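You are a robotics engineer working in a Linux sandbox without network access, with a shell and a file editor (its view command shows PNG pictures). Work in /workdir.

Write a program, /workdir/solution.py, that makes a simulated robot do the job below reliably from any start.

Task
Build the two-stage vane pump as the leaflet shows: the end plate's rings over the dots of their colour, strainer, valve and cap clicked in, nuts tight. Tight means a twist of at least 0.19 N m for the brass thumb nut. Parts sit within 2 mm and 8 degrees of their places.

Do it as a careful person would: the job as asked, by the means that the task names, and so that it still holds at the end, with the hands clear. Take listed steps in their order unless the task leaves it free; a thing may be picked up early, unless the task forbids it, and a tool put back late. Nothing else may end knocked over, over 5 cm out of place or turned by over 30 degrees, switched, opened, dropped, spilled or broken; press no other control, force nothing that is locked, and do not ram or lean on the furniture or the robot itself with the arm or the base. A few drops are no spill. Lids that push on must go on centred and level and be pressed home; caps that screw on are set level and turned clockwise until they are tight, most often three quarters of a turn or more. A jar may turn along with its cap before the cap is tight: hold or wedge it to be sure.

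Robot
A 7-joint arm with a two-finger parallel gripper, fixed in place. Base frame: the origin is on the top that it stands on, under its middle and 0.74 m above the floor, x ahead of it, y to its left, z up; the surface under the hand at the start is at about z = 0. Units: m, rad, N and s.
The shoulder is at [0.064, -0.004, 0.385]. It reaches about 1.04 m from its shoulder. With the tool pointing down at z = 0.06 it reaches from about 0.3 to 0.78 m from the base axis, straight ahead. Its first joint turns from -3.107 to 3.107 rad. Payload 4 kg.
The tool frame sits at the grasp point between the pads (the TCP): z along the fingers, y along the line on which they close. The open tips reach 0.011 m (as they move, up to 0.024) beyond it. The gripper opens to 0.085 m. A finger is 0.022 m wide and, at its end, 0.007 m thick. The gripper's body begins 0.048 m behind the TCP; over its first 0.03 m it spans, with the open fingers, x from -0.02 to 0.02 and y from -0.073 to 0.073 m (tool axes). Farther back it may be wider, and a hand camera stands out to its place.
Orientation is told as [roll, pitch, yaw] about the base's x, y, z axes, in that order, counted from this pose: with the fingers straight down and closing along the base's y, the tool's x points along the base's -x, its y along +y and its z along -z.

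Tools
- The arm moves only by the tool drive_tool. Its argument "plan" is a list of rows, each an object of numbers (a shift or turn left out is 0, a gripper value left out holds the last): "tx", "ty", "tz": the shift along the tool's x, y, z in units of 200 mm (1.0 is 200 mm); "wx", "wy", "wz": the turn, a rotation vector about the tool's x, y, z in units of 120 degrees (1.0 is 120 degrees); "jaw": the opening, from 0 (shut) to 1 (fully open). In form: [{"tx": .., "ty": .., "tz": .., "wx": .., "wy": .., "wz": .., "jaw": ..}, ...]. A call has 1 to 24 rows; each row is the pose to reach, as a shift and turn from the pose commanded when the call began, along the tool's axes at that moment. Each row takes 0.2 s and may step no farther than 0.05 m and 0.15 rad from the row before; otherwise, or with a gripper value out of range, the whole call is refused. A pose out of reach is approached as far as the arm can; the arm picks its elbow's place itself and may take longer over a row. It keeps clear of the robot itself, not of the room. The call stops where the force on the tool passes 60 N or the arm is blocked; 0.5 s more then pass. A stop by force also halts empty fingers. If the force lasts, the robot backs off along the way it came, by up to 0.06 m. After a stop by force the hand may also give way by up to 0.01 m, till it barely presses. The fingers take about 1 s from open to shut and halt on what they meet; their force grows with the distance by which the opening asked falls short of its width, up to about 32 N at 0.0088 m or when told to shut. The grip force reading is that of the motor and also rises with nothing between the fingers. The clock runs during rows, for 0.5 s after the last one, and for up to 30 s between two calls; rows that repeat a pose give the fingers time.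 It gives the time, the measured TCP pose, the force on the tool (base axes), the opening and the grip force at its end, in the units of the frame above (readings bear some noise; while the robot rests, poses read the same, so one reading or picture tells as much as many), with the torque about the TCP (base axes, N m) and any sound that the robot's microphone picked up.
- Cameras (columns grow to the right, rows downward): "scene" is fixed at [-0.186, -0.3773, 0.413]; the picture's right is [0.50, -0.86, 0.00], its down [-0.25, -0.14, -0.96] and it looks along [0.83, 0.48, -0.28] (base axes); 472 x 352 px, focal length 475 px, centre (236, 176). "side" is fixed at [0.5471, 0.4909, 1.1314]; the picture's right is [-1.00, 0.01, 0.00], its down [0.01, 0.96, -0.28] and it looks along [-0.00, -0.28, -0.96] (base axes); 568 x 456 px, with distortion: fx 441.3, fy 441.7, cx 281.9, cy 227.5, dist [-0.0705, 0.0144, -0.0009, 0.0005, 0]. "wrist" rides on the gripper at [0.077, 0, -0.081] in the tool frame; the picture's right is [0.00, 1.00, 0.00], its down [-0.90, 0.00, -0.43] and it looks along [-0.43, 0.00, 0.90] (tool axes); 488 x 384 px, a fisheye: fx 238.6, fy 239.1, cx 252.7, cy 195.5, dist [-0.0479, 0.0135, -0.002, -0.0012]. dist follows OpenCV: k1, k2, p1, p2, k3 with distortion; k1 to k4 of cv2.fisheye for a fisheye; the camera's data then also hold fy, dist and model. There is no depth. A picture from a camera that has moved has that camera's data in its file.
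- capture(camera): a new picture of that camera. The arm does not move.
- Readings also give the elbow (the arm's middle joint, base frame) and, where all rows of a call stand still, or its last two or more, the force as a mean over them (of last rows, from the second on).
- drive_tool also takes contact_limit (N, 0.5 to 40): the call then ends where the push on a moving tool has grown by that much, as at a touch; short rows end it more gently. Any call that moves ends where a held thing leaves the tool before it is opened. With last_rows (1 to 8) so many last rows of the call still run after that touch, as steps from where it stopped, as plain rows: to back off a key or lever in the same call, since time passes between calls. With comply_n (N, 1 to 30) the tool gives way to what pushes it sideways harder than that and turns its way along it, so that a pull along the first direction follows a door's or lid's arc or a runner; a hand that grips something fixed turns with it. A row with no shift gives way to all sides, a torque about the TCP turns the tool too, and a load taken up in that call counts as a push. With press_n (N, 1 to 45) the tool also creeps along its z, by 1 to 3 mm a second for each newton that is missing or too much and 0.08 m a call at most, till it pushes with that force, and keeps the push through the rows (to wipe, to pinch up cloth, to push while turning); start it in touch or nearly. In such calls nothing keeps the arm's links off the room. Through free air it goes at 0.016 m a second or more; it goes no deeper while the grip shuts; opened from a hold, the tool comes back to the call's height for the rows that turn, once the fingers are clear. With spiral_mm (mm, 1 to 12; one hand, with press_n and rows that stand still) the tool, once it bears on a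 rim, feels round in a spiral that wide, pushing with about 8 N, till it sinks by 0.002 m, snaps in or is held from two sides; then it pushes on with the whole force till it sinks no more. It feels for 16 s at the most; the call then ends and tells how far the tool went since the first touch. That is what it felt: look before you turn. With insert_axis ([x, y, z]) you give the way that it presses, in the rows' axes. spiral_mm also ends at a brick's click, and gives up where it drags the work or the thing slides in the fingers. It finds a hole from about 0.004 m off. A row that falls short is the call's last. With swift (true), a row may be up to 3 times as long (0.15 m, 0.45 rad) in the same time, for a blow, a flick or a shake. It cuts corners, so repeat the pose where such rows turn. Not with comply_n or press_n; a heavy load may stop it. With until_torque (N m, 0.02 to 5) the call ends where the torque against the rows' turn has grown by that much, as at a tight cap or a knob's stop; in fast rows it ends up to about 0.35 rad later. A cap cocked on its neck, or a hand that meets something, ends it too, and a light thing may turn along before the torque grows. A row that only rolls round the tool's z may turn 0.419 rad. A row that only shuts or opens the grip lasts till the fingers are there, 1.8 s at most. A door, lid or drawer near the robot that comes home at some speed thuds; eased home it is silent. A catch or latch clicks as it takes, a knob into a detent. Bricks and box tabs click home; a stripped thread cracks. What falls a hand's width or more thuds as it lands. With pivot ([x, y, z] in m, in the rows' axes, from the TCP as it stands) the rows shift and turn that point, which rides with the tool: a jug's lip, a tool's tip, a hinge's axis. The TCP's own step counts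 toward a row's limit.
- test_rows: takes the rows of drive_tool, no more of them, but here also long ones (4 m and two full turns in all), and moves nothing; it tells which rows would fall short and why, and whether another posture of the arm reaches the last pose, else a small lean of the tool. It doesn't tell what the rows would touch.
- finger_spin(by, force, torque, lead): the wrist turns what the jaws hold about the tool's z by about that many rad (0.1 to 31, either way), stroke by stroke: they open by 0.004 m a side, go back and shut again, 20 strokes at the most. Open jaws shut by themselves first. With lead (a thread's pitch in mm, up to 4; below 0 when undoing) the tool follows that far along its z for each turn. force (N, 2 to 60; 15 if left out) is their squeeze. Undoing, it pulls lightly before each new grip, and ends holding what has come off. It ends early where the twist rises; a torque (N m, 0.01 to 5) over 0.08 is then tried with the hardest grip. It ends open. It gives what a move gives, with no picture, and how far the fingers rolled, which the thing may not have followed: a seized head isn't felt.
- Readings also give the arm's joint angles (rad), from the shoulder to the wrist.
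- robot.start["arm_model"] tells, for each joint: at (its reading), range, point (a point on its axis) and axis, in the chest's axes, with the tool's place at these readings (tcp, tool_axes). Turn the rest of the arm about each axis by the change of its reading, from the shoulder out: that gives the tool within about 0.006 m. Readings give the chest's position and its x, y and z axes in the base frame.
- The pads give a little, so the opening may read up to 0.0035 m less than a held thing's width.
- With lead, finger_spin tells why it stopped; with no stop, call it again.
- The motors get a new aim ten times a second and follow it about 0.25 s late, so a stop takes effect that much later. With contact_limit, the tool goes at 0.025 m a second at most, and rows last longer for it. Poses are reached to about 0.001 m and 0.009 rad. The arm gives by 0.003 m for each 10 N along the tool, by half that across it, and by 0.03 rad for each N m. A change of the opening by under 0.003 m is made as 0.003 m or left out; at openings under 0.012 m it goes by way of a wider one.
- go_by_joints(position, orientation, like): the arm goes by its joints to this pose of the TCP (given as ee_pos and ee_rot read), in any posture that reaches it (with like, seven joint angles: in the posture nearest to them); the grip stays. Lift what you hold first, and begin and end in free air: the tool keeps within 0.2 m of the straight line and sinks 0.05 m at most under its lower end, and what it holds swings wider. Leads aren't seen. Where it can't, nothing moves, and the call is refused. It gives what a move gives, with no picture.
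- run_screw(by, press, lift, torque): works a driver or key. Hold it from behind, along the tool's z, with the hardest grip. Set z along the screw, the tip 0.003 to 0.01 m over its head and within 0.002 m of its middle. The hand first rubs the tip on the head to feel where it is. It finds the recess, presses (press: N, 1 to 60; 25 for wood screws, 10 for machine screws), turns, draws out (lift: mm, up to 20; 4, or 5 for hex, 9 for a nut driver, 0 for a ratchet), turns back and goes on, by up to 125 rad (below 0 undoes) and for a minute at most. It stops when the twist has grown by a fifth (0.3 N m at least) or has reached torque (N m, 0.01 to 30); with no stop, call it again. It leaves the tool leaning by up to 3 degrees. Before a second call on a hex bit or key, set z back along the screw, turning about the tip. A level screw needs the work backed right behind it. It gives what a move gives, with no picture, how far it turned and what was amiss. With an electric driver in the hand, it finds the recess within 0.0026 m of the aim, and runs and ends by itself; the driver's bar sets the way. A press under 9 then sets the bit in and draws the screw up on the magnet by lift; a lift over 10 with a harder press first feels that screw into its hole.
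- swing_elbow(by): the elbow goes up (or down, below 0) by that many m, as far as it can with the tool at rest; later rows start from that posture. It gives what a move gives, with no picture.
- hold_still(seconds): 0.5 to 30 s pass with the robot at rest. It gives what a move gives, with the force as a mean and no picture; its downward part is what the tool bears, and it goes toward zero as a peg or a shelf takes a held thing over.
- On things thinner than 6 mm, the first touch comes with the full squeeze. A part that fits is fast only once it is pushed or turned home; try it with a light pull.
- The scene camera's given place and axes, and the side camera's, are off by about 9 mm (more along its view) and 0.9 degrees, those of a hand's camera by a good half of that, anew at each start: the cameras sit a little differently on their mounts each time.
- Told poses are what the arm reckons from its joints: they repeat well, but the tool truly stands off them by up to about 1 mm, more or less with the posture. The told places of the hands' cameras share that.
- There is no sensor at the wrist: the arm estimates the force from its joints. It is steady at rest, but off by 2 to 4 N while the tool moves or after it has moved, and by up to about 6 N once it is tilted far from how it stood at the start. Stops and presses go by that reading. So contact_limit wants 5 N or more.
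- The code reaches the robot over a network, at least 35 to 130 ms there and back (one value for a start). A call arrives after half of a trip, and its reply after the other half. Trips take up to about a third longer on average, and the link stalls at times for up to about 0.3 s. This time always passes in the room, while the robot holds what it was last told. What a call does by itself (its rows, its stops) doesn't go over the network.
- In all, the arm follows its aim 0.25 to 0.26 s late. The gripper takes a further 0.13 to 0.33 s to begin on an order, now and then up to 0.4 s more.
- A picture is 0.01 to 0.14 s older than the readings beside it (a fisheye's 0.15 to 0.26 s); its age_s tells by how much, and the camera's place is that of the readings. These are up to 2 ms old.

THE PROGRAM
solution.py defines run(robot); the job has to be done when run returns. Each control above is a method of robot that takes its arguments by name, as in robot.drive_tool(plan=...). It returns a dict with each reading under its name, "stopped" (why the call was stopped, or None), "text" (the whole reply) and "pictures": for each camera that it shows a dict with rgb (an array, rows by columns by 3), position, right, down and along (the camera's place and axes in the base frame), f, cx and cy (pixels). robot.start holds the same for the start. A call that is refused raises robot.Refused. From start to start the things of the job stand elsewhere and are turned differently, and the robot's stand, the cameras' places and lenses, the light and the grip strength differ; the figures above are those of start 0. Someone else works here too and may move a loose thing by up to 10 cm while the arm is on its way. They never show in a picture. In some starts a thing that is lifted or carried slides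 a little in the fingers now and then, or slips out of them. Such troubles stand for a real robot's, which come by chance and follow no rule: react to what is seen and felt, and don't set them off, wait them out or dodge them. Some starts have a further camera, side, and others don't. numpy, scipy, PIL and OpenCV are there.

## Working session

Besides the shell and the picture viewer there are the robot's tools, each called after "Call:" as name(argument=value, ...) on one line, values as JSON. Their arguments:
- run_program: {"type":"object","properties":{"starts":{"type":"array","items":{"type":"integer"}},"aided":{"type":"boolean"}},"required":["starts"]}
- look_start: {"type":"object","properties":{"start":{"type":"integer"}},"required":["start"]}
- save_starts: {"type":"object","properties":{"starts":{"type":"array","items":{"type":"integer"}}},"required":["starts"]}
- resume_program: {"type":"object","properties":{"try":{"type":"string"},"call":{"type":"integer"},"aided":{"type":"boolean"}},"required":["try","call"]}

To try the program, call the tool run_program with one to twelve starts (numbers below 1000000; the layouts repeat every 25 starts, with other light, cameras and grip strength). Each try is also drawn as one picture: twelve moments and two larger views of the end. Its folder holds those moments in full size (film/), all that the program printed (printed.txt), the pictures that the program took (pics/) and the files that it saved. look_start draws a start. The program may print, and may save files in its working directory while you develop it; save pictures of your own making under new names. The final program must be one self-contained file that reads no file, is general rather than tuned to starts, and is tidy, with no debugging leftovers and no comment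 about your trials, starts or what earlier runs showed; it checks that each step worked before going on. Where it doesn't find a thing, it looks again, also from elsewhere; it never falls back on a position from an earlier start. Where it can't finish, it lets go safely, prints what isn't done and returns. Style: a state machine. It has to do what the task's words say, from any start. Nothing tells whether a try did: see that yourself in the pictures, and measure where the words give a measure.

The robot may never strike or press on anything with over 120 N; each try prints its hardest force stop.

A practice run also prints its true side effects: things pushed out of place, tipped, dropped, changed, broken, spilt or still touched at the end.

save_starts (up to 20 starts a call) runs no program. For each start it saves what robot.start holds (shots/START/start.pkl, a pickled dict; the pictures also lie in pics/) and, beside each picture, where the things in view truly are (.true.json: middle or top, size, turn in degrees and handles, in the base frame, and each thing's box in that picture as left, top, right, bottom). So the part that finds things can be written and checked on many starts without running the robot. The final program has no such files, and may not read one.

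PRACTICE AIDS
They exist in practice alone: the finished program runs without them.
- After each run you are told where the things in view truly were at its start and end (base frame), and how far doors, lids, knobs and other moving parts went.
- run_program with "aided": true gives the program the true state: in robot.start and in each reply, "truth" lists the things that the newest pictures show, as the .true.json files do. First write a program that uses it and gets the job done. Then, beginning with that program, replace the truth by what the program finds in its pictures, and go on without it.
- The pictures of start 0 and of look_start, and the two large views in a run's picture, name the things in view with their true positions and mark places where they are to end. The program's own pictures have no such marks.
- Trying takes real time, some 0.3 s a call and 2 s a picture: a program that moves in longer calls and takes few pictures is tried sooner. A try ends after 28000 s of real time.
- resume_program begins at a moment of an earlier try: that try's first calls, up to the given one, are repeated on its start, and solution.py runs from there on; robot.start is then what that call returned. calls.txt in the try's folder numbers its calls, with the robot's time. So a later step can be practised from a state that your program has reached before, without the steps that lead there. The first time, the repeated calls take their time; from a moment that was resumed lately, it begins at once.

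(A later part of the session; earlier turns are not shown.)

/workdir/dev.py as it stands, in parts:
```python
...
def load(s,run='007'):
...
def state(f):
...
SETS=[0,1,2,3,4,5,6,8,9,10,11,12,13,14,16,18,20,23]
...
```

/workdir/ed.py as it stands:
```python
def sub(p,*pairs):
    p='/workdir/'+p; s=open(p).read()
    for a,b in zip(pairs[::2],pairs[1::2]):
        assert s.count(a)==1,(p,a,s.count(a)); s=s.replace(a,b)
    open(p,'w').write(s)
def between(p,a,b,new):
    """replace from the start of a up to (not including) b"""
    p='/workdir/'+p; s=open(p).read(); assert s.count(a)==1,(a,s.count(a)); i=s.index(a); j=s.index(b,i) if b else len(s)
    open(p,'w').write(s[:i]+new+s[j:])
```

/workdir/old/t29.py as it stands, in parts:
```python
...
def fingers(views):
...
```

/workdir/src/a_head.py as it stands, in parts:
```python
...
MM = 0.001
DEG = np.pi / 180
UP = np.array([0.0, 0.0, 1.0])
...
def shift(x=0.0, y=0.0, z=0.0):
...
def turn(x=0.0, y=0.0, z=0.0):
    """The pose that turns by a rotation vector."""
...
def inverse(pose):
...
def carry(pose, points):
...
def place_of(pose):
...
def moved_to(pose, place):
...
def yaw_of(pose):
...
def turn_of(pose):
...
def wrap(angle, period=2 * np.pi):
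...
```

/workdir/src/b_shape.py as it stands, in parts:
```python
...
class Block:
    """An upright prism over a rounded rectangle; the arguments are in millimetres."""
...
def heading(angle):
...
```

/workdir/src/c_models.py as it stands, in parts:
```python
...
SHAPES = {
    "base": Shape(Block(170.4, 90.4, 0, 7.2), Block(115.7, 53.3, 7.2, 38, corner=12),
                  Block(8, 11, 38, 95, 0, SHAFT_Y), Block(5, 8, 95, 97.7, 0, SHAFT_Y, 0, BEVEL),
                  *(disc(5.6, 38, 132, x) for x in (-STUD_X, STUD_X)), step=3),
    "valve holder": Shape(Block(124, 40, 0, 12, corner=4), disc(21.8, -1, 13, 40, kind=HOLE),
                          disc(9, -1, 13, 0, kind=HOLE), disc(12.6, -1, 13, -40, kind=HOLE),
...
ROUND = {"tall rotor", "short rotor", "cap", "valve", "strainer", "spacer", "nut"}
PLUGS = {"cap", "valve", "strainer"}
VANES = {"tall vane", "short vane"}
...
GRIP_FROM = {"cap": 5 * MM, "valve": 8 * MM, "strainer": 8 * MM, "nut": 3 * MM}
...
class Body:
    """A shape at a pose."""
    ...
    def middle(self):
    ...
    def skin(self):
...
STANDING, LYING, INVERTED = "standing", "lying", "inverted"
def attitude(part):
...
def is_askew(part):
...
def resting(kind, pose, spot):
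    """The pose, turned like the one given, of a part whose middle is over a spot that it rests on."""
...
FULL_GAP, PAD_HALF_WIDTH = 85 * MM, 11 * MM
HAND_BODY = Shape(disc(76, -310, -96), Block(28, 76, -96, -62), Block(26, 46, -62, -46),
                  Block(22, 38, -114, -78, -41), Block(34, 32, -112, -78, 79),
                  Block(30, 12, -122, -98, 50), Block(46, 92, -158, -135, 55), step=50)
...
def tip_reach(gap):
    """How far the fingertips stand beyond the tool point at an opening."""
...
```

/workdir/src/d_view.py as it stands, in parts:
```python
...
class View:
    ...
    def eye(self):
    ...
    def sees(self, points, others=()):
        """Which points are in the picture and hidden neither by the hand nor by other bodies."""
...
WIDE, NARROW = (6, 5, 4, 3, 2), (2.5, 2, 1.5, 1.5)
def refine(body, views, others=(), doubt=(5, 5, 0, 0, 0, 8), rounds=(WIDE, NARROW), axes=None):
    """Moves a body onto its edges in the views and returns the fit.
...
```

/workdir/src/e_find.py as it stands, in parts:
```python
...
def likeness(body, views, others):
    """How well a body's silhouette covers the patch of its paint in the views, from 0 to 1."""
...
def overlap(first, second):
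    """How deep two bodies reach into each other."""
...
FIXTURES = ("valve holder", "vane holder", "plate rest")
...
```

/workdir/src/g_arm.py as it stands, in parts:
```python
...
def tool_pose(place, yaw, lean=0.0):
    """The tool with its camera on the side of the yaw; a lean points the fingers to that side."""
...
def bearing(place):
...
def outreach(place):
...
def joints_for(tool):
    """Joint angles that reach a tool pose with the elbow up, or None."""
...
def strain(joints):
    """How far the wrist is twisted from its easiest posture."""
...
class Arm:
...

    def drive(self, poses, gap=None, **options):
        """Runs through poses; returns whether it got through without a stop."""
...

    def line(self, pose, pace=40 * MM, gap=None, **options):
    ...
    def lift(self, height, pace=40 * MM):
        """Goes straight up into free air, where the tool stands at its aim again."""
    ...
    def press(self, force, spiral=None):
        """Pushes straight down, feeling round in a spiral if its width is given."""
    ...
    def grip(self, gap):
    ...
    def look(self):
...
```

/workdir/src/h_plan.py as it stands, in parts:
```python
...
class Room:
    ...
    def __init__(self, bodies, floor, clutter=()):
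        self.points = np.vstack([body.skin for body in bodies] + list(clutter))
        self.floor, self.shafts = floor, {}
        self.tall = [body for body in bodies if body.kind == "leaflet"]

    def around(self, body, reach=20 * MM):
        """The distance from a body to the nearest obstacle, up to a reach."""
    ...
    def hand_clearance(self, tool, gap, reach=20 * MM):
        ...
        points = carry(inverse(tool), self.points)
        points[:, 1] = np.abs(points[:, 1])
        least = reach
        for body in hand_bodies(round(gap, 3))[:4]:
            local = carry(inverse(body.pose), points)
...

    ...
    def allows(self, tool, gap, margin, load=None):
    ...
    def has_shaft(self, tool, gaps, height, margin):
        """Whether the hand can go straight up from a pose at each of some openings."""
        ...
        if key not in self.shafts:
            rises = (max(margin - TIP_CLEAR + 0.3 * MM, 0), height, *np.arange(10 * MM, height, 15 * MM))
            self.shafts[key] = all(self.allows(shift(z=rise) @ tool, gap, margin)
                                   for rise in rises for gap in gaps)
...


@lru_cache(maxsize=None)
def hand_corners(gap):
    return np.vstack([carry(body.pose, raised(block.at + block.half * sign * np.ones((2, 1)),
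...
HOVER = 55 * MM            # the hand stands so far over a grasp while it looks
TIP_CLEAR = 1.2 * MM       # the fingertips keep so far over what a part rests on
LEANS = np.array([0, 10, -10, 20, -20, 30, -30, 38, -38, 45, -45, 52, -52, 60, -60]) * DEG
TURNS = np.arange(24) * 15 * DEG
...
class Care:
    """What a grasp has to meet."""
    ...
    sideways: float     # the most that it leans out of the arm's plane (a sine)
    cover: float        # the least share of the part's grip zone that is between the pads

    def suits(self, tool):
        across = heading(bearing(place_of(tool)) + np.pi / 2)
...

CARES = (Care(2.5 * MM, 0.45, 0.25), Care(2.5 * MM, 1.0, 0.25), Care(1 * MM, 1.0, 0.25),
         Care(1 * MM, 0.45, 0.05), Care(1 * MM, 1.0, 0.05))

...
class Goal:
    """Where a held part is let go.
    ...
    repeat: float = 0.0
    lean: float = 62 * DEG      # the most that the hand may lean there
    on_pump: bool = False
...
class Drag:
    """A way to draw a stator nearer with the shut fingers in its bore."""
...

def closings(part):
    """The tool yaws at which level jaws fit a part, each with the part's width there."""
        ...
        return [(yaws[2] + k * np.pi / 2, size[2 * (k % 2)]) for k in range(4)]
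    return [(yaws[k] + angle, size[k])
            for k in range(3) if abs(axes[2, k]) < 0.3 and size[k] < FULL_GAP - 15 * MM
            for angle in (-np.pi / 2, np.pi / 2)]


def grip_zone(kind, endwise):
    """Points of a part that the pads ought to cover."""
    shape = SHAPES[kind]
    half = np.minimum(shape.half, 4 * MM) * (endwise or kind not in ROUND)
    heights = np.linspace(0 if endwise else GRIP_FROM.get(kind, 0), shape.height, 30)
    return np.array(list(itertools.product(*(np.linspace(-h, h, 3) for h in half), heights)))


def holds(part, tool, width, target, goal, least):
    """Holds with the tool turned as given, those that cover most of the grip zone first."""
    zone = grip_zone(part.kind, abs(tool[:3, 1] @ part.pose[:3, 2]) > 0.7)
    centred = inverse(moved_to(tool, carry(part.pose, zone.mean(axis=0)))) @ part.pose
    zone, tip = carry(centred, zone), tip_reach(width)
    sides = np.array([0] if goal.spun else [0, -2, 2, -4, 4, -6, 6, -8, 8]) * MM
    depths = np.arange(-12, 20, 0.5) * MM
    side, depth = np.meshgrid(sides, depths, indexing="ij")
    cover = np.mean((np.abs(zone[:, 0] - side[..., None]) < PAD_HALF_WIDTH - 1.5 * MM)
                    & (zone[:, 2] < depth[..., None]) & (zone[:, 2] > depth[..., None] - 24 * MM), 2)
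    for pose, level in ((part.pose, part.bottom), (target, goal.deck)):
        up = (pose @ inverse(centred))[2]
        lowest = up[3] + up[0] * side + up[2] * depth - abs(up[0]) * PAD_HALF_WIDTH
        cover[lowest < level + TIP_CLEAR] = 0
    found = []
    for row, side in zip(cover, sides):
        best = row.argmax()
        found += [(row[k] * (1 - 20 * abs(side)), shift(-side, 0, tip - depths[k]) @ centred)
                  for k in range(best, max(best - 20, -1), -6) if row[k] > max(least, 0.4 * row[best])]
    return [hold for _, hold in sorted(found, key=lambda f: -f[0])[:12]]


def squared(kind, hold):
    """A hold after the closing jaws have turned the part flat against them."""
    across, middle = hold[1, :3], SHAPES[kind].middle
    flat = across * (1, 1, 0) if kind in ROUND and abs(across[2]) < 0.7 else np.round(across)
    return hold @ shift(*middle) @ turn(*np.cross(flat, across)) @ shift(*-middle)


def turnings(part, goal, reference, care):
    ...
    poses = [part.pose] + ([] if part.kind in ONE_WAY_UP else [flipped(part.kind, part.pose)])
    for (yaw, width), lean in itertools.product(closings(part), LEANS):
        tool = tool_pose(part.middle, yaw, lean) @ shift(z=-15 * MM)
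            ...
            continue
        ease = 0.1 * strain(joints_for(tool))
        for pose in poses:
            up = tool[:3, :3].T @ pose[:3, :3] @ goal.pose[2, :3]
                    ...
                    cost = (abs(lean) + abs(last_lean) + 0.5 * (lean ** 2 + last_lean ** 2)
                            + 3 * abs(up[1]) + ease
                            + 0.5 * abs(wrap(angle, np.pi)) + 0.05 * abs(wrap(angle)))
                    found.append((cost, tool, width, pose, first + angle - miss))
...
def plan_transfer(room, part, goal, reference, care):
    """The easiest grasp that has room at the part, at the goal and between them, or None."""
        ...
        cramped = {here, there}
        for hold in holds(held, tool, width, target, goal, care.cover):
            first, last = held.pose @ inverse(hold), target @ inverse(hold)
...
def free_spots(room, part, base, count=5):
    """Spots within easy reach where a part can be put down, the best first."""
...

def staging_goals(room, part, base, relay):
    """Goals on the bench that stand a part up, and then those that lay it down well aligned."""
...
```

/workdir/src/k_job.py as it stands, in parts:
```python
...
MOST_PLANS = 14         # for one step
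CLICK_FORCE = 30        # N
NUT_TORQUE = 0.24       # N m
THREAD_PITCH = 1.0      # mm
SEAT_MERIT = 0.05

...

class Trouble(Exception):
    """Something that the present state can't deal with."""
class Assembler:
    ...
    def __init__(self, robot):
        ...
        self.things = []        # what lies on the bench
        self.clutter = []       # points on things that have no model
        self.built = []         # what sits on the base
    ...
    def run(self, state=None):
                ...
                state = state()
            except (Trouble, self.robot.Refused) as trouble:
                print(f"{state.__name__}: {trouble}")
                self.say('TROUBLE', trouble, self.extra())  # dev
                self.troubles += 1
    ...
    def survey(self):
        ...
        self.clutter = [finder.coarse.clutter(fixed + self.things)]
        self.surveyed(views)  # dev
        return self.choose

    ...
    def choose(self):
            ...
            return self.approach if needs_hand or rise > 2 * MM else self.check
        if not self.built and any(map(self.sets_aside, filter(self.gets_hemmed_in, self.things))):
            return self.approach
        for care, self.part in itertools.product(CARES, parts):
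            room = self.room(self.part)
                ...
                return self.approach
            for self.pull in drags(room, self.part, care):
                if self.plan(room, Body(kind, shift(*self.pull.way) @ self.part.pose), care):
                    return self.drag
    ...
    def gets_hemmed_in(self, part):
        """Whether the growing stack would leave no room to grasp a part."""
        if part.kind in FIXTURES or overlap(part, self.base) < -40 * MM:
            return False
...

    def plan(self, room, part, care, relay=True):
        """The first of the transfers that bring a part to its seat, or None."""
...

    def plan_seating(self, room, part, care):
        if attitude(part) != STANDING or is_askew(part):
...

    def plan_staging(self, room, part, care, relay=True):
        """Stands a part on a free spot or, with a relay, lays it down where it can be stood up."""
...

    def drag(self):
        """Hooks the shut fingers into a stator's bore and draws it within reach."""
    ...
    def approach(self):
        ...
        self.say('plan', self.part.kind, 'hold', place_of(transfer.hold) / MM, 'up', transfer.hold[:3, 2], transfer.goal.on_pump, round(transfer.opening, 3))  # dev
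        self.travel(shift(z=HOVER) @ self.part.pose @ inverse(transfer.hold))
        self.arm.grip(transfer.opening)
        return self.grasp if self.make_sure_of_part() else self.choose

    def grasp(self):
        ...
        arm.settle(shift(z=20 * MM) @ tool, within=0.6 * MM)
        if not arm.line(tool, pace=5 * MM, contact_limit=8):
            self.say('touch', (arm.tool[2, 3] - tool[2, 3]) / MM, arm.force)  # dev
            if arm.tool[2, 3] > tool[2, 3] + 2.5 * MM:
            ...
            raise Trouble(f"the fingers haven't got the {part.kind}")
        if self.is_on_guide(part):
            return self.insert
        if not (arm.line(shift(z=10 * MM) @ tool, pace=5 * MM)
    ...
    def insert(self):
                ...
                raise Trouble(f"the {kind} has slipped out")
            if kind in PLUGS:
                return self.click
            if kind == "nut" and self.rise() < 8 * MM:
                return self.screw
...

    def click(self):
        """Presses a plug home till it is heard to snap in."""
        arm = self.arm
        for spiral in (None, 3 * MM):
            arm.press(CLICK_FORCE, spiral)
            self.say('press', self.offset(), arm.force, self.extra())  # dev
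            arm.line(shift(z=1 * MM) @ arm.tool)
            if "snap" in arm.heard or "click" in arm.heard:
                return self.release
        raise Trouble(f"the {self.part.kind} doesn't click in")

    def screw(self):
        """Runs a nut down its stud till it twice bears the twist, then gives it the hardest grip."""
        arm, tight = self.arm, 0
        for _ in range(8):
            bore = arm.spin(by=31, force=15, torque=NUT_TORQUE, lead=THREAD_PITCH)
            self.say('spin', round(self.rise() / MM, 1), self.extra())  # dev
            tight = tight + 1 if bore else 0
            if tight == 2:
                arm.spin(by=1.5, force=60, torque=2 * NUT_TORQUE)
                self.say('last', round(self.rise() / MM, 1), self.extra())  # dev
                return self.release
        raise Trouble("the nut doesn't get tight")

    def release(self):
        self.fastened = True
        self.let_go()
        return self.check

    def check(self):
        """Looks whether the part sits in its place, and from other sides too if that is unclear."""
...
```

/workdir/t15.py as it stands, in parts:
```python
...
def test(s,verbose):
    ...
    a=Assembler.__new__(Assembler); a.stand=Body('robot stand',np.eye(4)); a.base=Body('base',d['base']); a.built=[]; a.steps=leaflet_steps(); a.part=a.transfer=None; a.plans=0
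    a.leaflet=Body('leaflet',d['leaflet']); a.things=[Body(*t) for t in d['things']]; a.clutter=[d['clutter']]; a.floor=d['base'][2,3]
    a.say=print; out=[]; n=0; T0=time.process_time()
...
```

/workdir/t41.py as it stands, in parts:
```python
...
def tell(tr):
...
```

```bash
cd /workdir && export OMP_NUM_THREADS=1 OPENBLAS_NUM_THREADS=1; cp -r src old/src_024; python3 - <<'E'
from ed import *
# --- planner
sub('src/h_plan.py',
'''        self.floor, self.shafts = floor, {}
        self.tall = [body for body in bodies if body.kind == "leaflet"]
''','''        self.bodies, self.floor, self.shafts = bodies, floor, {}
        self.middles = np.array([body.middle for body in bodies])
        self.spans = np.array([body.shape.span for body in bodies])
        self.tall = [body for body in bodies if body.kind == "leaflet"]

    def distance(self, points, reach=20 * MM):
        """How far each of some points is from the nearest body, up to a reach."""
        centre, least = points.mean(axis=0), np.full(len(points), reach)
        reach += np.linalg.norm(points - centre, axis=1).max()
        near = np.linalg.norm(self.middles - centre, axis=1) < self.spans + reach
        for body in itertools.compress(self.bodies, near):
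            least = np.minimum(least, body.distance(points))
        return least
''',
'''        points[:, 1] = np.abs(points[:, 1])
        least = reach
''','''        points[:, 1] = np.abs(points[:, 1])
        least = self.distance(carry(tool, tip_corners(gap)), reach).min()
''',
'''            rises = (max(margin - TIP_CLEAR + 0.3 * MM, 0), height, *np.arange(10 * MM, height, 15 * MM))
''','''            rises = (tip_allowance(margin), height, *np.arange(10 * MM, height, 15 * MM))
''',
'''@lru_cache(maxsize=None)
def hand_corners(gap):''','''def tip_allowance(margin):
    """How much less room than a margin will do under the fingertips."""
    return max(margin - TIP_CLEAR + 0.3 * MM, 0)


def tip_corners(gap):
    return np.array([(x, side * (gap / 2 + thick), tip_reach(gap)) for side in (-1, 1)
                     for x in (-PAD_HALF_WIDTH, PAD_HALF_WIDTH) for thick in (0, 7 * MM)])


@lru_cache(maxsize=None)
def hand_corners(gap):''',
'LEANS = np.array([0, 10, -10, 20, -20, 30, -30, 38, -38, 45, -45, 52, -52, 60, -60]) * DEG',
'LEANS = np.array([0, 10, -10, 17, -17, 25, -25, 30, -30, 38, -38, 45, -45, 52, 60, 65]) * DEG',
'lean: float = 62 * DEG','lean: float = 67 * DEG')
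between('src/h_plan.py','def grip_zone(','def squared(','''def grip_zone(kind, endwise):
    """Points of a part that the pads ought to cover."""
    shape = SHAPES[kind]
    half = np.minimum(shape.half, 4 * MM) * (endwise or kind not in ROUND)
    heights = np.linspace(0 if endwise else GRIP_FROM.get(kind, 0), shape.height, 30)
    return np.array(list(itertools.product(*(np.linspace(-h, h, 5) for h in half), heights)))


def holds(room, part, tool, width, target, goal, care):
    """Holds with the tool turned as given, those that cover most of the grip zone first."""
    zone = grip_zone(part.kind, abs(tool[:3, 1] @ part.pose[:3, 2]) > 0.7)
    centred = inverse(moved_to(tool, carry(part.pose, zone.mean(axis=0)))) @ part.pose
    zone, tip = carry(centred, zone), tip_reach(width)
    sides = np.array([0] if goal.spun else [0, -2, 2, -4, 4, -6, 6, -8, 8, -9, 9, -10, 10]) * MM
    depths = np.arange(-12, 20, 0.5) * MM
    across = np.abs(zone[:, 0] - sides[:, None]) < PAD_HALF_WIDTH - 1.5 * MM
    along = np.abs(depths - 12 * MM - zone[:, 2, None]) < 12 * MM
    cover = across.astype(float) @ along / len(zone)
    offsets = np.stack(np.broadcast_arrays(sides[:, None], 0.0, depths - tip), -1)
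    for pose, level in ((part.pose, part.bottom), (target, goal.deck)):
        corners = carry(pose @ inverse(centred), offsets[:, :, None] + tip_corners(width))
        cover[corners[..., 2].min(axis=2) < level + TIP_CLEAR] = 0
        good = cover > care.cover
        if good.any():
            clear = room.distance(corners[good].reshape(-1, 3) + tip_allowance(care.margin) * UP)
            cover[good] *= clear.reshape(good.sum(), -1).min(axis=1) >= care.margin
    found = []
    for row, side, places in zip(cover, sides, offsets):
        best = row.argmax()
        found += [(row[k] * (1 - 20 * abs(side)), shift(*-places[k]) @ centred)
                  for k in range(best, max(best - 20, -1), -6)
                  if row[k] > max(care.cover, 0.4 * row[best])]
    return [hold for _, hold in sorted(found, key=lambda f: -f[0])[:12]]


''')
sub('src/h_plan.py','holds(held, tool, width, target, goal, care.cover)','holds(room, held, tool, width, target, goal, care)')
between('src/h_plan.py','def staging_goals(',None,'''def staging_goals(room, part, base, hops):
    """Goals on the bench after which a part can be stood up within so many hops, this included."""
    spots = free_spots(room, part, base)
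    if attitude(part) != INVERTED:
        for spot in spots:
            yield Goal(shift(*spot), room.floor)
    if attitude(part) != STANDING and hops > 1:
        for spot, angle in itertools.product(spots, np.array([0, 180, 45, -45, 90, -90]) * DEG):
            pose = part.pose if attitude(part) == LYING else turn(y=-np.pi / 2)
            pose = turn(z=bearing(spot) + angle - np.arctan2(-pose[1, 2], -pose[0, 2])) @ pose
            yield Goal(resting(part.kind, pose, spot), room.floor, repeat=2 * np.pi)
    if attitude(part) == INVERTED and hops > 2:
        for spot in spots:
            yield Goal(resting(part.kind, turn(x=np.pi), spot), room.floor)


def hooks(room, part, care):
    """The tool's poses, relative to a stator's place, with the shut fingers in its bore."""
    bore, depth = shift(*part.middle[:2], part.bottom), 13 * MM
    low_corner = shift(PAD_HALF_WIDTH, 0, -tip_reach(0.0))
    for angle in np.array([0, 20, -20, 40, -40]) * DEG:
        yaw = bearing(part.middle) + angle
        for lean in LEANS[LEANS >= 0]:
            place = np.append(heading(yaw) * (depth * np.tan(lean) - 12 * MM), part.shape.height - depth)
            hook = tool_pose(place, yaw, lean) @ low_corner
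            if lean < 55 * DEG and room.has_shaft(bore @ hook, (0.0,), HOVER, care.margin):
                yield hook
                break


def drags(room, part, care):
    """The ways to draw a stator that stands far off towards the robot, the best first."""
    if "stator" not in part.kind or attitude(part) != STANDING or is_askew(part):
        return
    away, bore = bearing(part.middle), np.append(part.middle[:2], part.bottom)
    ways = [np.append(-length * heading(away + angle * DEG), 0)
            for length in np.arange(0.03, 0.25, 0.03) for angle in range(-75, 76, 15)]
    ways = sorted((way for way in ways if outreach(bore + way) > 0.62),
                  key=lambda way: outreach(bore + way) + 0.3 * np.linalg.norm(way))
    for hook, way in itertools.product(hooks(room, part, care), ways):
        if all(room.around(Body(part.kind, step @ part.pose)) > 8 * MM
               and room.allows(step @ shift(*bore) @ hook, 0.0, care.margin)
               for step in between(np.eye(4), shift(*way), 10 * MM)):
            yield Drag(hook, way)
''')
# --- job
sub('src/k_job.py',
'''            for self.pull in drags(room, self.part, care):
''','''            for self.pull in itertools.islice(drags(room, self.part, care), 12):
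''',
'''        if not self.built and any(map(self.sets_aside, filter(self.gets_hemmed_in, self.things))):
            return self.approach
''','''        while self.unchecked:
            if self.gets_hemmed_in(self.unchecked[-1]) and self.sets_aside(self.unchecked[-1]):
                return self.approach
            self.unchecked.pop()
''',
'''        self.clutter = []       # points''','''        self.unchecked = []     # those things of which it isn't known whether they can stay
        self.clutter = []       # points''',
'''        self.surveyed(views)  # dev
''','''        self.unchecked = [body for body in self.things
                          if body.kind not in (step.kind, *FIXTURES) and self.troubles < 3]
        self.surveyed(views)  # dev
''',
'''        if part.kind in FIXTURES or overlap(part, self.base) < -40 * MM:''','''        if part not in self.things or overlap(part, self.base) < -40 * MM:''')
between('src/k_job.py','    def plan(self, room','    def plan_seating','''    def plan(self, room, part, care, hops=3):
        """The first of the transfers that bring a part to its seat, or None."""
        return self.plan_seating(room, part, care) or self.plan_staging(room, part, care, hops)

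''')
between('src/k_job.py','    def plan_staging(','    def drag(','''    def plan_staging(self, room, part, care, hops=3):
        """The first of at most so many transfers that stand a part up on a free spot, or None."""
        for goal in staging_goals(room, part, self.base, hops):
            transfer = plan_transfer(room, part, goal, bearing(place_of(goal.pose)), care)
            if transfer:
                staged = Body(part.kind, transfer.target)
                left = {STANDING: 0, LYING: 1, INVERTED: 2}[attitude(staged)]
                if self.plan_staging(room, staged, care, left) if left else self.plan_seating(room, staged, care):
                    return transfer
        return None

    def make_sure_of_part(self, doubt=(4, 4, 0, 0, 0, 8), rounds=(WIDE, NARROW)):
        """Looks where exactly the part lies; returns whether that is about where it was thought."""
        part, before, hover = self.part, self.part.pose, self.arm.aim
        views, others = [self.arm.look()], self.others(part)
        if views[0].sees(part.skin, others).mean() < 0.35:
            views += self.look_round(part.middle)
            self.travel(hover)
        fit = refine(part, views, others, doubt, rounds)
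        merit = fit.support * likeness(part, views, others)
        self.say('shown %.2f' % views[0].sees(part.skin, others).mean())  # dev
        self.keep(views[0], 'hover', fit, before, merit)  # dev
        if merit < 0.15:
            part.pose = before
            raise Trouble(f"the {part.kind} isn't where it was")
        return np.abs(carry(before, part.shape.skin) - part.skin).max() < 5 * MM

''')
sub('src/k_job.py',
'''        self.travel(shift(z=HOVER) @ self.part.pose @ inverse(transfer.hold))
        self.arm.grip(transfer.opening)
''','''        self.arm.grip(transfer.opening)
        self.travel(shift(z=HOVER) @ self.part.pose @ inverse(transfer.hold))
''')
for f in ('t15.py','t34.py'):
    s=open(f).read().replace("a.things=[Body(*t) for t in d['things']];","a.things=[Body(*t) for t in d['things']]; a.unchecked=[b for b in a.things if b.kind not in (*FIXTURES,'tall rotor')];"); open(f,'w').write(s)
E
cat > t42.py <<'E'
from t41 import *
for run in ('024_start16','024_start8','024_start23'):
    a=list(states(run,'recover'))[-2]; a.unchecked=[]; a.plans=0; a.transfer=None; t0=time.time()
    for i in range(5):
        try:
            nxt=a.choose()
            if nxt==a.make_room: print('room'); nxt=a.make_room()
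        except Trouble as e: print(run,e); break
        p=a.part
        if nxt==a.drag: print(run,'drag',a.pull.way,'%.0fs'%(time.time()-t0)); p.pose=shift(*a.pull.way)@p.pose; continue
        print(run,p.kind,tell(a.transfer),attitude(Body(p.kind,a.transfer.target)),a.transfer.goal.on_pump,'%.0fs'%(time.time()-t0)); p.pose=a.transfer.target
        if a.transfer.goal.on_pump: break
        a.transfer=None
E
sed -i 's/^a=list(states(.024_start23.*//' t41.py; python3 t42.py
```

```text
024_start16 drag [-0.19  0.14  0.  ] 1s
024_start16 short stator lean -0/0 hold [-0.01 -0.   21.95] standing True 1s
024_start8 short vane lean -17/-17 hold [-6.51  0.   34.12] standing False 42s
024_start8 short vane lean -0/-0 hold [ 2.    0.   33.91] standing True 42s
024_start23 nut lean -0/0 hold [ 0.    0.   11.62] inverted False 6s
024_start23 nut lean -45/45 hold [-2.01  0.   19.11] lying False 8s
024_start23 nut lean -25/65 hold [-11.7   -0.    25.71] standing False 9s
024_start23 nut lean -0/-0 hold [ 0.    0.   26.62] standing True 9s
```

```bash
cd /workdir && export OMP_NUM_THREADS=1 OPENBLAS_NUM_THREADS=1; (python3 t15.py 0 1 2 3 4 5 6 8 9 > v/p1.txt 2>&1 &  python3 t15.py 10 11 12 13 14 16 18 20 23 > v/p2.txt 2>&1; wait); cat v/p1.txt v/p2.txt | cut -c1-330
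```

```text
0 33s tall rotor -0/-0 (4s); tall stator S25/25; short rotor 10/10; short stator r0.90 drag 0.24 lean 38; short vane S17/17 (3s); valve S45/-45 (8s); strainer S-25/65 (8s); nut S-10/-10
1 68s tall rotor -0/0 (21s); tall stator 17/17; tall vane S10/10; ROOM; short stator r0.87 drag 0.12 lean 30 (12s); ROOM; short vane S-0/0 (4s); short stator r0.75 drag 0.12 lean 10; cap S-0/-0 (12s); valve S-45/45; strainer L-0/-0 (5s); strainer S38/-52; nut S-10/-10; nut S-0/0
2 38s tall rotor -0/-0 (12s); short stator 10/10; cap S-25/65; valve S38/-52 (6s); strainer S-25/65 (11s); nut S-10/-10
3 26s tall rotor 25/25 (16s); short stator r0.87 drag 0.24 lean 30; valve S-38/52; strainer S-25/65; nut S-10/-10
4 22s tall rotor -0/0 (9s); short stator r0.83 drag 0.24 lean 25; short vane 17/17; cap S-0/-4; valve S-25/65; strainer S-25/65
5 19s cap S-0/-11; valve S-38/52; strainer L-0/-0 (5s); strainer S38/-52 (3s); spacer -17/-17; nut S-17/-17
6 17s tall rotor -0/-0 (5s); short stator 17/17; valve L-0/-0; valve S45/-45; strainer S-25/65
8 28s short vane S-0/-0 (17s); short rotor S-38/-38; short stator 25/25; short vane 10/10; valve S-38/52; strainer S-25/65; spacer -10/-10
9 52s tall rotor -0/-0 (5s); tall vane 10/10; short rotor 25/25 (4s); short stator r0.89 drag 0.24 lean 38; short vane 10/10; valve S-45/45; strainer S-30/60 (30s); spacer -0/-0 (3s); nut S-10/-10
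10 15s tall vane 10/10; short rotor S38/38; short stator 25/25; short vane S30/30; valve L-0/-0 (3s); valve S60/-30; strainer S-45/45; spacer -10/-10; nut S-0/-0
11 14s tall stator 10/10; tall vane 10/10; short rotor 25/25 (3s); short stator 25/25; cap -17/-17; valve S-38/52; strainer L-17/-17; strainer S60/-30
12 39s tall rotor 25/25 (23s); tall vane 10/10; tall vane S17/17; short stator r0.83 drag 0.15 lean 25; valve L-10/-10 (6s); valve S60/-30; strainer S60/-30; nut S10/10
13 38s tall rotor -0/0 (5s); short stator 10/10; cap S-38/52; valve L-30/-30 (9s); valve S-25/65; strainer L-0/-0 (7s); strainer S38/-52 (6s); spacer -10/-10; nut S-10/-10
14 18s tall rotor -0/0 (8s); short rotor 25/25; cap S-25/65; valve S-25/65; strainer S-25/65
16 22s tall rotor -0/0 (6s); short rotor -10/-10; short stator r0.86 drag 0.21 lean 25; cap S-0/-15; valve S60/-30; strainer L-0/-0 (4s); strainer S38/-52; spacer -10/-10
18 25s tall rotor S25/25 (12s); short rotor 17/17; short stator 10/10; valve S-25/65; strainer S-45/45; spacer -10/-10; spacer -10/-10; nut S-0/-0 (4s)
20 33s tall rotor -0/0 (3s); tall stator r0.82 drag 0.15 lean 17; short rotor 17/17; cap S-25/65; valve S-25/65 (11s); strainer S-25/65 (10s); spacer -10/-10
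23 18s tall rotor 10/10; tall stator r0.87 drag 0.18 lean 30; tall vane 10/10; short stator S-45/-45; ROOM; !!the short vane can't be grasped 0s; valve L-0/-0; valve S60/-30; strainer L-0/-0; strainer S65/-25; spacer -10/-10; nut S-0/0
```

```bash
cd /workdir && export OMP_NUM_THREADS=1 OPENBLAS_NUM_THREADS=1; grep -n "short vane" runs/024_start23/log.txt | grep -v "^[0-9]*:\(approach\|grasp\|bring\|insert\|check\|release\)" | sed 's/  */ /g' | cut -c1-170 | head -24; python3 - <<'E'
from t40 import *
from t34 import setup
a=setup(23,7)
for p in a.things:
    if p.kind=='short vane': describe(a,p)
for a in states('024_start23','choose'):
    if a.steps and a.steps[0].kind=='short vane':
        print(a.n)
        for p in a.things:
            if p.kind=='short vane': describe(a,p)
        break
E
```

```text
9: [57 98s] surveyed 15 missing [] ['spacer 0.36 standing', 'tall vane 0.40 standing', 'short vane 0.33 standing']
141: [272 497s] empty short vane sup 0.70 n 24 merit 0.00
142:choose [272 497s real 744 cpu 121] short vane
144: [272 497s] plan short vane hold [-2.01 -0. 33.91] up [ 0. 0. -1.] True 0.023
145: [276 504s] hover short vane sup 0.93 n 60 merit 0.75 [-0.1 0. 0. ] [-0. 0. -0.1] true[-0.8 -0.6 0.4] tilt 0
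149: [286 517s] hand short vane sup 0.39 n 12 [0.9 0. 1.3] [-0. 0.2 0. ] true[-3. 0.2 1.9] tilt 2
155: [297 527s] seat short vane sup 0.62 n 29 merit 0.30 [-0.1 -0.1 -0.5] [ 0. -0. 0.] true[-1.1 -1.2 1. ] tilt 0
156: [297 527s] empty short vane sup 0.81 n 26 merit 0.00
157:choose [297 527s real 766 cpu 122] short vane
158:make_room [297 527s real 766 cpu 122] short vane
159: [297 527s] TROUBLE the short vane can't be grasped 
160:recover [297 527s real 766 cpu 122] short vane
161:survey [300 530s real 767 cpu 122] short vane
163:choose [337 571s real 935 cpu 179] short vane
165: [337 571s] plan short vane hold [-13.36 -0.01 23.16] up [ 0.87 0. -0.5 ] False 0.023
166: [343 611s] hover short vane sup 0.84 n 79 merit 0.29 [0.4 0.6 0. ] [ 0. -0. 2.2] true[-0.3 -0.7 0.7] tilt 0
171:recover [349 627s real 983 cpu 190] short vane
172:survey [353 632s real 985 cpu 190] short vane
174:choose [394 687s real 1094 cpu 242] short vane
176: [394 687s] plan short vane hold [ 2. -0. 33.91] up [ 0. 0. -1.] True 0.023
177: [398 725s] hover short vane sup 0.85 n 78 merit 0.68 [ 0.3 -0.4 -0. ] [ 0. -0. 7.3] true[-0.5 -1.6 0.5] tilt 0
181: [408 738s] hand short vane sup 0.65 n 16 [ 0. 0. -0.2] [-0. 0.6 -0. ] true[-2.5 -0.1 0.5] tilt 2
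187: [417 747s] seat short vane sup 0.81 n 14 merit 0.39 [-0.1 0.3 -0.9] [ 0. -0. 0.] true[-0.7 -0.8 1.4] tilt 0
short vane r 0.439 [102.44 -27.21   8.5 ] standing False bottom 0.2 yaw-bearing -28 [(13, 'base'), (24, 'valve holder'), (46, 'tall stator')] clutter 314
short vane r 0.948 [-356.57  193.88    8.5 ] standing False bottom -0.5 yaw-bearing 43 [(185, 'leaflet'), (247, 'vane holder'), (304, 'base')] clutter 190
```

```bash
cd /workdir && export OMP_NUM_THREADS=1 OPENBLAS_NUM_THREADS=1; sed -n 162,174p runs/024_start23/log.txt | sed 's/  */ /g' | cut -c1-200; python3 - <<'E'
from t40 import *
for a in states('024_start23','grasp'):
    if a.n in(343,398): describe(a,a.part); T=a.part.pose@inverse(a.transfer.hold); print(wrap(np.arctan2(T[1,2],T[0,2])-bearing(a.part.middle))/DEG,a.transfer.width)
from t34 import setup
for s in SETS:
    a=setup(s,0); print(s,[(p.kind,round(outreach(p.middle),2),round(wrap(yaw_of(p.pose)-bearing(p.middle),np.pi)/DEG)) for p in a.things if outreach(p.middle)>0.86 and p.kind not in FIXTURES])
E
python3 kv.py 024_start23 '0343_hover|0398_hover' 60 4
```

```text
 [337 571s] surveyed 13 missing [] []
choose [337 571s real 935 cpu 179] short vane
approach [337 571s real 960 cpu 189] short vane
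 [337 571s] plan short vane hold [-13.36 -0.01 23.16] up [ 0.87 0. -0.5 ] False 0.023
 [343 611s] hover short vane sup 0.84 n 79 merit 0.29 [0.4 0.6 0. ] [ 0. -0. 2.2] true[-0.3 -0.7 0.7] tilt 0
grasp [343 611s real 974 cpu 189] short vane
 [346 617s] gripped 5.3/4.9 25.4 [-14.33 -0. 23.28] [-1.3 -1.2 -5.1]
bring [348 620s real 977 cpu 189] short vane
 [349 627s] TROUBLE the arm was stopped on its way heard: thud | stopped: the held thing left the tool; the commanded pose is now the measured one
recover [349 627s real 983 cpu 190] short vane
survey [353 632s real 985 cpu 190] short vane
 [394 687s] surveyed 13 missing [] []
choose [394 687s real 1094 cpu 242] short vane
short vane r 0.946 [-355.54  192.6     8.5 ] standing False bottom -0.2 yaw-bearing 24 [(184, 'leaflet'), (245, 'vane holder'), (302, 'base')] clutter 192
23.66679235530077 0.004900000000000001
short vane r 0.710 [-186.18   -7.61    8.5 ] standing False bottom -0.0 yaw-bearing 1 [(22, 'vane holder'), (95, 'base'), (124, 'tall stator')] clutter 341
-174.9953797775768 0.004900000000000001
0 [('short stator', np.float64(0.9), 67)]
1 [('short stator', np.float64(0.87), 84)]
2 []
3 [('short stator', np.float64(0.87), -70)]
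4 []
5 []
6 []
8 [('short rotor', np.float64(0.89), 47)]
9 [('short stator', np.float64(0.89), -78)]
10 [('short rotor', np.float64(0.91), -19)]
11 []
12 []
13 []
14 []
16 [('short stator', np.float64(0.86), -57)]
18 []
20 []
23 [('tall stator', np.float64(0.87), 41), ('short stator', np.float64(0.9), -23), ('short vane', np.float64(0.95), 43)]
```

View /workdir/v/kv.png

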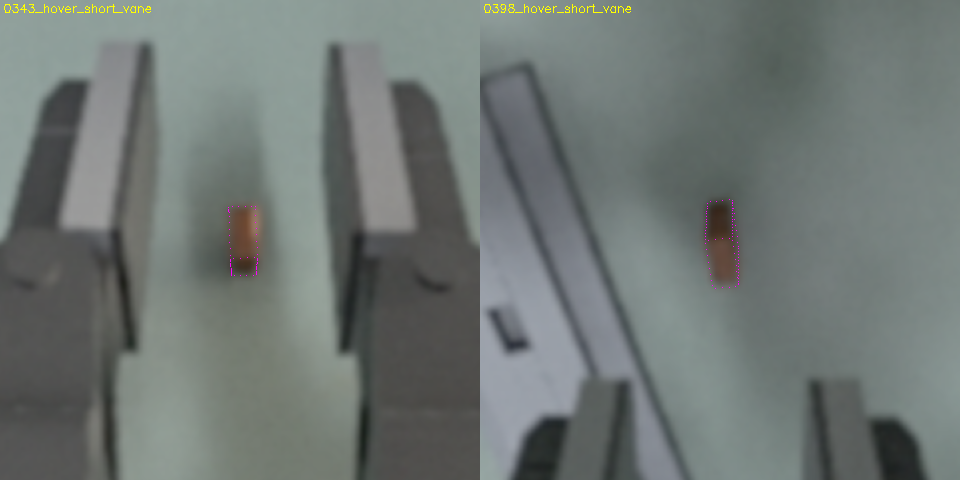

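```bash
cd /workdir && export OMP_NUM_THREADS=1 OPENBLAS_NUM_THREADS=1; python3 - <<'E'
from ed import *
sub('src/c_models.py','Block(34, 32, -112, -78, 79)','Block(40, 36, -114, -73, 80)')
sub('src/h_plan.py',
'''    cover: float        # the least share of the part's grip zone that is between the pads
''','''    cover: float        # the least share of the part's grip zone that is between the pads
    skew: float = 0.0   # how far the closing jaws may have to turn a vane
''',
'''CARES = (Care(2.5 * MM, 0.45, 0.25), Care(2.5 * MM, 1.0, 0.25), Care(1 * MM, 1.0, 0.25),
         Care(1 * MM, 0.45, 0.05), Care(1 * MM, 1.0, 0.05))''',
'''CARES = (Care(2.5 * MM, 0.45, 0.25), Care(2.5 * MM, 1.0, 0.25), Care(1 * MM, 1.0, 0.25, 12 * DEG),
         Care(1 * MM, 0.45, 0.05), Care(1 * MM, 1.0, 0.05, 12 * DEG))''',
'def closings(part):','def closings(part, care):',
'''    return [(yaws[k] + angle, size[k])
            for k in range(3) if abs(axes[2, k]) < 0.3 and size[k] < FULL_GAP - 15 * MM
            for angle in (-np.pi / 2, np.pi / 2)]''',
'''    skews = (0, care.skew, -care.skew) if care.skew and part.kind in VANES else (0,)
    return [(yaws[k] + angle + skew, size[k])
            for k in range(3) if abs(axes[2, k]) < 0.3 and size[k] < FULL_GAP - 15 * MM
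            for angle in (-np.pi / 2, np.pi / 2) for skew in skews]''',
'closings(part), LEANS','closings(part, care), LEANS',
'''        ease = 0.1 * strain(joints_for(tool))
''','''        hold = inverse(tool) @ part.pose
        effort = (0.1 * strain(joints_for(tool))
                  + 3 * np.linalg.norm(turn_of(inverse(hold) @ squared(part.kind, hold))))
''',
'''                            + 3 * abs(up[1]) + ease
                            + 0.5 * abs(wrap(angle, np.pi)) + 0.05 * abs(wrap(angle)))''',
'''                            + 0.5 * abs(wrap(angle, np.pi)) + 0.05 * abs(wrap(angle)) + effort)''')
sub('src/k_job.py',
'''        if not arm.line(tool, pace=5 * MM, contact_limit=8):
            self.say('touch\'''','''        is_flat = part.skin[:, 2].max() - part.bottom < 6 * MM     # then feel for what it lies on
        if not arm.line(shift(z=-6 * MM * is_flat) @ tool, pace=5 * MM, contact_limit=8):
            self.say('touch\'''',
'''        if self.is_on_guide(part):
            return self.insert''','''        if self.is_on_guide(part) and part.kind not in PLUGS:
            return self.insert''',
'CLICK_FORCE = 30        # N','CLICK_FORCE = 30        # N, in the grip\nPUSH_FORCE = 40         # N, with the fingertips',
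'SEAT_MERIT = 0.05','SEAT_MERIT = 0.08',
'''            if kind in PLUGS:
                return self.click
''','''            if kind in PLUGS:
                return self.click
''',
'''            except (Trouble, self.robot.Refused) as trouble:
                print(f"{state.__name__}: {trouble}")
''','''            except Exception as trouble:
                print(f"{state.__name__}: {trouble}")
                if not isinstance(trouble, (Trouble, self.robot.Refused)): traceback.print_exc(file=LOG)  # dev
                if isinstance(trouble, SystemError): raise  # dev
''')
between('src/k_job.py','    def click(self):','    def screw(self):','''    def click(self):
        """Presses a plug home; if it stays on the rim, it feels its way in first."""
        arm = self.arm
        for spiral in SPIRALS(self):
            arm.press(CLICK_FORCE, spiral)
            self.say('press', self.offset(), arm.force, self.extra())  # dev
            if arm.has_heard_snap() or self.rise() < 2.5 * MM:
                break
        arm.line(shift(z=1 * MM) @ arm.tool)
        return self.release if arm.has_heard_snap() else self.push_home

    def push_home(self):
        """Lets go of a plug that hasn't snapped in and pushes on its top with the shut fingers."""
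        arm, part = self.arm, self.part
        self.let_go()
        part.pose = self.transfer.target
        arm.grip(0.0)
        tool = tool_pose(carry(part.pose, (part.shape.height + tip_reach(0.0)) * UP), self.far_yaw())
        self.travel(shift(z=20 * MM) @ tool)
        arm.line(shift(z=-3 * MM) @ tool, pace=5 * MM, contact_limit=8)
        self.say('on top', (place_of(arm.tool) - place_of(tool)) / MM, arm.force, self.extra())  # dev
        arm.press(PUSH_FORCE)
        self.say('pushed', (place_of(arm.tool) - place_of(tool)) / MM, arm.force, self.extra())  # dev
        self.fastened = arm.has_heard_snap() or arm.tool[2, 3] < tool[2, 3] - 1 * MM
        arm.lift(40 * MM, pace=10 * MM)
        if not self.fastened:
            raise Trouble(f"the {part.kind} doesn't click in")
        return self.check

''')
sub('src/k_job.py','class Trouble(Exception):','SPIRALS = lambda self: (None, 3 * MM)\n\n\nclass Trouble(Exception):')
sub('src/g_arm.py','''    def drive(self, poses''','''    def has_heard_snap(self):
        return "snap" in self.heard or "click" in self.heard

    def drive(self, poses''')
E
python3 mk.py x_tab.py x_dev.py; grep -n "^insert.*cap\|^choose.*tall vane\|^bring.*tall vane\|^bring.*short vane\|^bring.*nut" runs/024_start1/log.txt runs/024_start3/log.txt; cat mk.py | head -30
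```

```text
ATTR? astype
runs/024_start1/log.txt:40:choose [102 201s real 483 cpu 107] tall vane
runs/024_start1/log.txt:46:bring [111 217s real 491 cpu 107] tall vane
runs/024_start1/log.txt:56:choose [133 254s real 514 cpu 109] tall vane
runs/024_start1/log.txt:62:bring [143 273s real 526 cpu 111] tall vane
runs/024_start1/log.txt:66:choose [151 286s real 535 cpu 111] tall vane
runs/024_start1/log.txt:72:bring [161 298s real 543 cpu 111] tall vane
runs/024_start1/log.txt:146:bring [289 519s real 733 cpu 127] short vane
runs/024_start1/log.txt:161:bring [309 545s real 758 cpu 128] short vane
runs/024_start1/log.txt:203:insert [378 636s real 846 cpu 134] cap
runs/024_start1/log.txt:314:bring [548 900s real 1145 cpu 147] nut
runs/024_start1/log.txt:324:bring [567 924s real 1158 cpu 148] nut
runs/024_start1/log.txt:347:bring [599 1175s real 1314 cpu 150] nut
runs/024_start1/log.txt:357:bring [616 1196s real 1328 cpu 151] nut
runs/024_start3/log.txt:41:choose [111 223s real 522 cpu 115] tall vane
runs/024_start3/log.txt:47:bring [121 237s real 530 cpu 116] tall vane
runs/024_start3/log.txt:56:choose [133 250s real 541 cpu 116] tall vane
runs/024_start3/log.txt:62:bring [144 265s real 551 cpu 117] tall vane
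runs/024_start3/log.txt:128:bring [258 433s real 675 cpu 123] short vane
runs/024_start3/log.txt:143:bring [282 459s real 696 cpu 124] short vane
runs/024_start3/log.txt:175:insert [327 511s real 750 cpu 126] cap
runs/024_start3/log.txt:284:bring [492 758s real 1013 cpu 142] nut
runs/024_start3/log.txt:305:bring [519 997s real 1175 cpu 144] nut
runs/024_start3/log.txt:315:bring [535 1016s real 1185 cpu 144] nut
import glob,sys,symtable,builtins,re
# usage: mk.py [extra files]  -> solution.py ; with no extras the "# dev" lines are left out
src=''.join(open(f).read() for f in sorted(glob.glob('/workdir/src/[a-w]_*.py')))
if len(sys.argv)==1: src=''.join(l for l in src.splitlines(True) if not l.rstrip().endswith('# dev'))
for f in sys.argv[1:]: src+='\n'+open(f).read()
open('/workdir/solution.py','w').write(src.rstrip()+'\n')
top=symtable.symtable(src,'s','exec'); known={s.get_name() for s in top.get_symbols() if s.is_assigned() or s.is_imported() or s.is_namespace()}|set(dir(builtins))
def walk(t):
    for s in t.get_symbols():
        if s.is_global() and s.is_referenced() and s.get_name() not in known: print('UNDEFINED',s.get_name(),'in',t.get_name())
    for c in t.get_children(): walk(c)
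walk(top)
defs=set(re.findall(r'def (\w+)',src))|set(re.findall(r'\.(\w+)(?=[\w., \[\]]*=[^=])',src))|set(re.findall(r'^    (\w+):',src,re.M))
for n in set(re.findall(r'(?:self|arm|bench)\.(\w+)',src))-defs-{'__dict__'}: print('ATTR?',n)
```

```bash
cd /workdir && cat > exp.py <<'E'
a.unchecked=[]
OFF=json.load(open('/workdir/off.json'))
_ins=Assembler.insert
def insert(self):
    if self.part.kind=='spacer': return None
    if not self.troubles:
        d=np.array(OFF[self.part.kind])*MM; self.hold=inverse(self.arm.tool)@shift(*-d)@self.arm.tool@self.hold
    return _ins(self)
Assembler.insert=insert
_ch=Assembler.choose
def choose(self):
    if self.steps[0].kind=='spacer': return None
    return _ch(self)
Assembler.choose=choose
if OFF.get('spiral'): globals()['SPIRALS']=lambda self:(3*MM,None) if self.rise()>2.5*MM else (None,)
E
echo '{"cap":[1.3,0,0],"valve":[0,1.5,0],"strainer":[-1.2,1.0,0]}' > off.json
echo '["024_start3",327,"exec(open(\"/workdir/exp.py\").read(),globals().update(a=a) or globals())","insert"]' > resume.json
```

```text
(no output)
```

Call:
resume_program(try="024_start3", call=327, aided=true)

```text
start 3: the program ran to its end; ended at 654 s after 99 calls; force stops 0; side effects: none; picture: runs/025_start3/film.png
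truly, at the start (base frame, m): tall stator middle [0.327, -0.657, 0.015], turned -38.0 degrees; tall rotor middle [0.518, -0.663, 0.015], turned 13.0 degrees; tall vane middle [0.427, -0.483, 0.023], turned 110.0 degrees; tall vane middle [0.416, -0.455, 0.023], turned 110.0 degrees; middle plate middle [0.083, -0.396, 0.016], turned 119.0 degrees; short stator middle [0.355, -0.815, 0.009], turned -140.0 degrees; short rotor middle [0.357, -0.534, 0.009], turned 7.0 degrees; short vane middle [0.177, -0.668, 0.009], turned -46.0 degrees; short vane middle [0.307, -0.42, 0.009], turned -36.0 degrees; end plate middle [0.005, -0.44, 0.017], turned 119.0 degrees; steel spacer middle [-0.095, -0.404, 0.008], turned -122.0 degrees; steel spacer middle [0.157, -0.467, 0.008], turned 84.0 degrees; inlet strainer middle [0.178, -0.603, 0.009], turned 2.0 degrees; exhaust valve middle [-0.167, -0.412, 0.009], turned 98.0 degrees; shaft cap middle [0.143, -0.635, 0.009], turned 163.0 degrees; brass thumb nut middle [0.093, -0.24, 0.007], turned -179.0 degrees
truly, at the end (base frame, m): tall stator middle [0.24, -0.523, 0.053], turned -45.0 degrees; tall rotor middle [0.242, -0.521, 0.053], turned 135.0 degrees; tall vane middle [0.232, -0.511, 0.053], turned 135.0 degrees; tall vane middle [0.253, -0.532, 0.053], turned 136.0 degrees; middle plate middle [0.24, -0.523, 0.072], turned 135.0 degrees; short stator middle [0.24, -0.523, 0.085], turned -45.0 degrees; short rotor middle [0.242, -0.521, 0.085], turned -45.0 degrees; short vane middle [0.232, -0.511, 0.085], turned -43.0 degrees; short vane middle [0.252, -0.532, 0.085], turned -45.0 degrees; end plate middle [0.24, -0.523, 0.099], turned 135.0 degrees; steel spacer middle [-0.095, -0.404, 0.008], turned -122.0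 degrees; steel spacer middle [0.157, -0.467, 0.008], turned 84.0 degrees; inlet strainer middle [0.258, -0.541, 0.107], turned 135.0 degrees; exhaust valve middle [0.222, -0.505, 0.107], turned 131.0 degrees; shaft cap middle [0.24, -0.523, 0.108], turned -165.0 degrees; brass thumb nut middle [0.093, -0.24, 0.007], turned -179.0 degrees
Not done: spacer, spacer, nut, nut
```

```bash
cd /workdir && cat > pl.sh <<'E'
#!/bin/bash
grep -e 'down \|press\|on top\|pushed\|TROUBLE\|seat \|gripped\|plan \|hand \|touch\|Error\|spiral\|shown' runs/$1*/log.txt | sed -e 's/stopped in row [0-9]*: the force on the tool changed by as much as was asked.*got/TOUCH/' -e 's/; the commanded pose.*//' -e 's/  */ /g' -e 's/the tool went since the first touch//' -e 's/\[\([0-9]*\) [0-9]*s\]/\1/' | grep -v "${2:-zzz}" | cut -c1-170
E
chmod +x pl.sh; ./pl.sh 025 shown
```

```text
 329 down [ 0.2 -0.2 3. ] [-0.6 -1.2 1.5] TOUCH
 330 press [ 0.5 1.4 -2.8] [-5.4 8.1 28.7] heard: snap
 336 seat cap sup 0.62 n 189 merit 0.33 [0.1 0.1 0.1] [-0. -0. -0.] true[ 1.5 -0.9 0.2] tilt 0
 336 plan valve hold [-7.82 -0. 30.67] up [ 0.79 -0. -0.62] False 0.035
 346 gripped 16.3/16.8 34.1 [-8.1 -0. 30.94] [ 0.3 -0.5 2. ]
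 352 hand valve sup 0.88 n 73 [-0.1 0.4 0.8] [ 0. -0. 0.] true[ 1.1 -1.4 -0.6] tilt 0
set_down [352 549s real 214 cpu 3] valve
 354 set down 0.7903329747118094 [-0.2 0.3 -0.1]
 356 plan valve hold [ 0. 0. 33.94] up [-0. 0. -1.] True 0.035
 364 gripped 16.3/16.8 33.9 [ 0.06 0. 33.75] [ 0.2 -0.3 0.4]
 370 hand valve sup 0.46 n 80 [0.3 0.4 0.2] [ 0. 0.3 -0. ] true[ 1.8 -1.3 0.3] tilt 0
 374 down [-1.2 0.9 6.5] [-1.3 1. 4.4] TOUCH
 375 press [-2.1 1.2 -1.6] [-3.5 6.3 27. ] heard: snap
 381 seat valve sup 0.54 n 103 merit 0.50 [-0.1 -0.1 0.5] [0. 0. 0.] true[ 0.6 -0.3 -0.3] tilt 0
 381 plan strainer hold [-17.58 0. 30.3 ] up [ 0.91 -0. -0.42] False 0.035
 389 gripped 16.7/16.8 34.0 [-18.03 0. 29.89] [-1.6 -0.1 1.5]
 395 hand strainer sup 0.65 n 91 [-0.2 0.5 0.2] [0. 1.2 0. ] true[ 0.9 -0.7 -0.6] tilt 1
set_down [395 615s real 269 cpu 6] strainer
 397 set down 1.112759702221335 [0.3 1.8 0.4]
 399 plan strainer hold [ 0. 0. 33.94] up [-0. 0. -1.] True 0.035
 411 gripped 16.7/16.8 33.8 [ 0.4 0. 34.25] [-0.4 -2. 0.2]
 417 hand strainer sup 0.52 n 101 [0.3 0.2 1.4] [ 0. -0.4 0. ] true[ 1.9 -1.2 1.7] tilt 0
 419 down [-0.5 -0.2 -0.1] [ 1.7 -2.4 2.8] 
 420 press [-1.4 -0.1 -3.1] [-2.1 6.8 27.8] heard: snap
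 426 seat strainer sup 0.61 n 120 merit 0.24 [0.2 0.2 1.5] [0. 0. 0.] true[ 0.2 0.5 -1.2] tilt 0
```

```bash
cd /workdir && echo '{"cap":[-1.5,1.8,0],"valve":[2.0,-1.5,0],"strainer":[1.8,-1.5,0]}' > off.json
```

```text
(no output)
```

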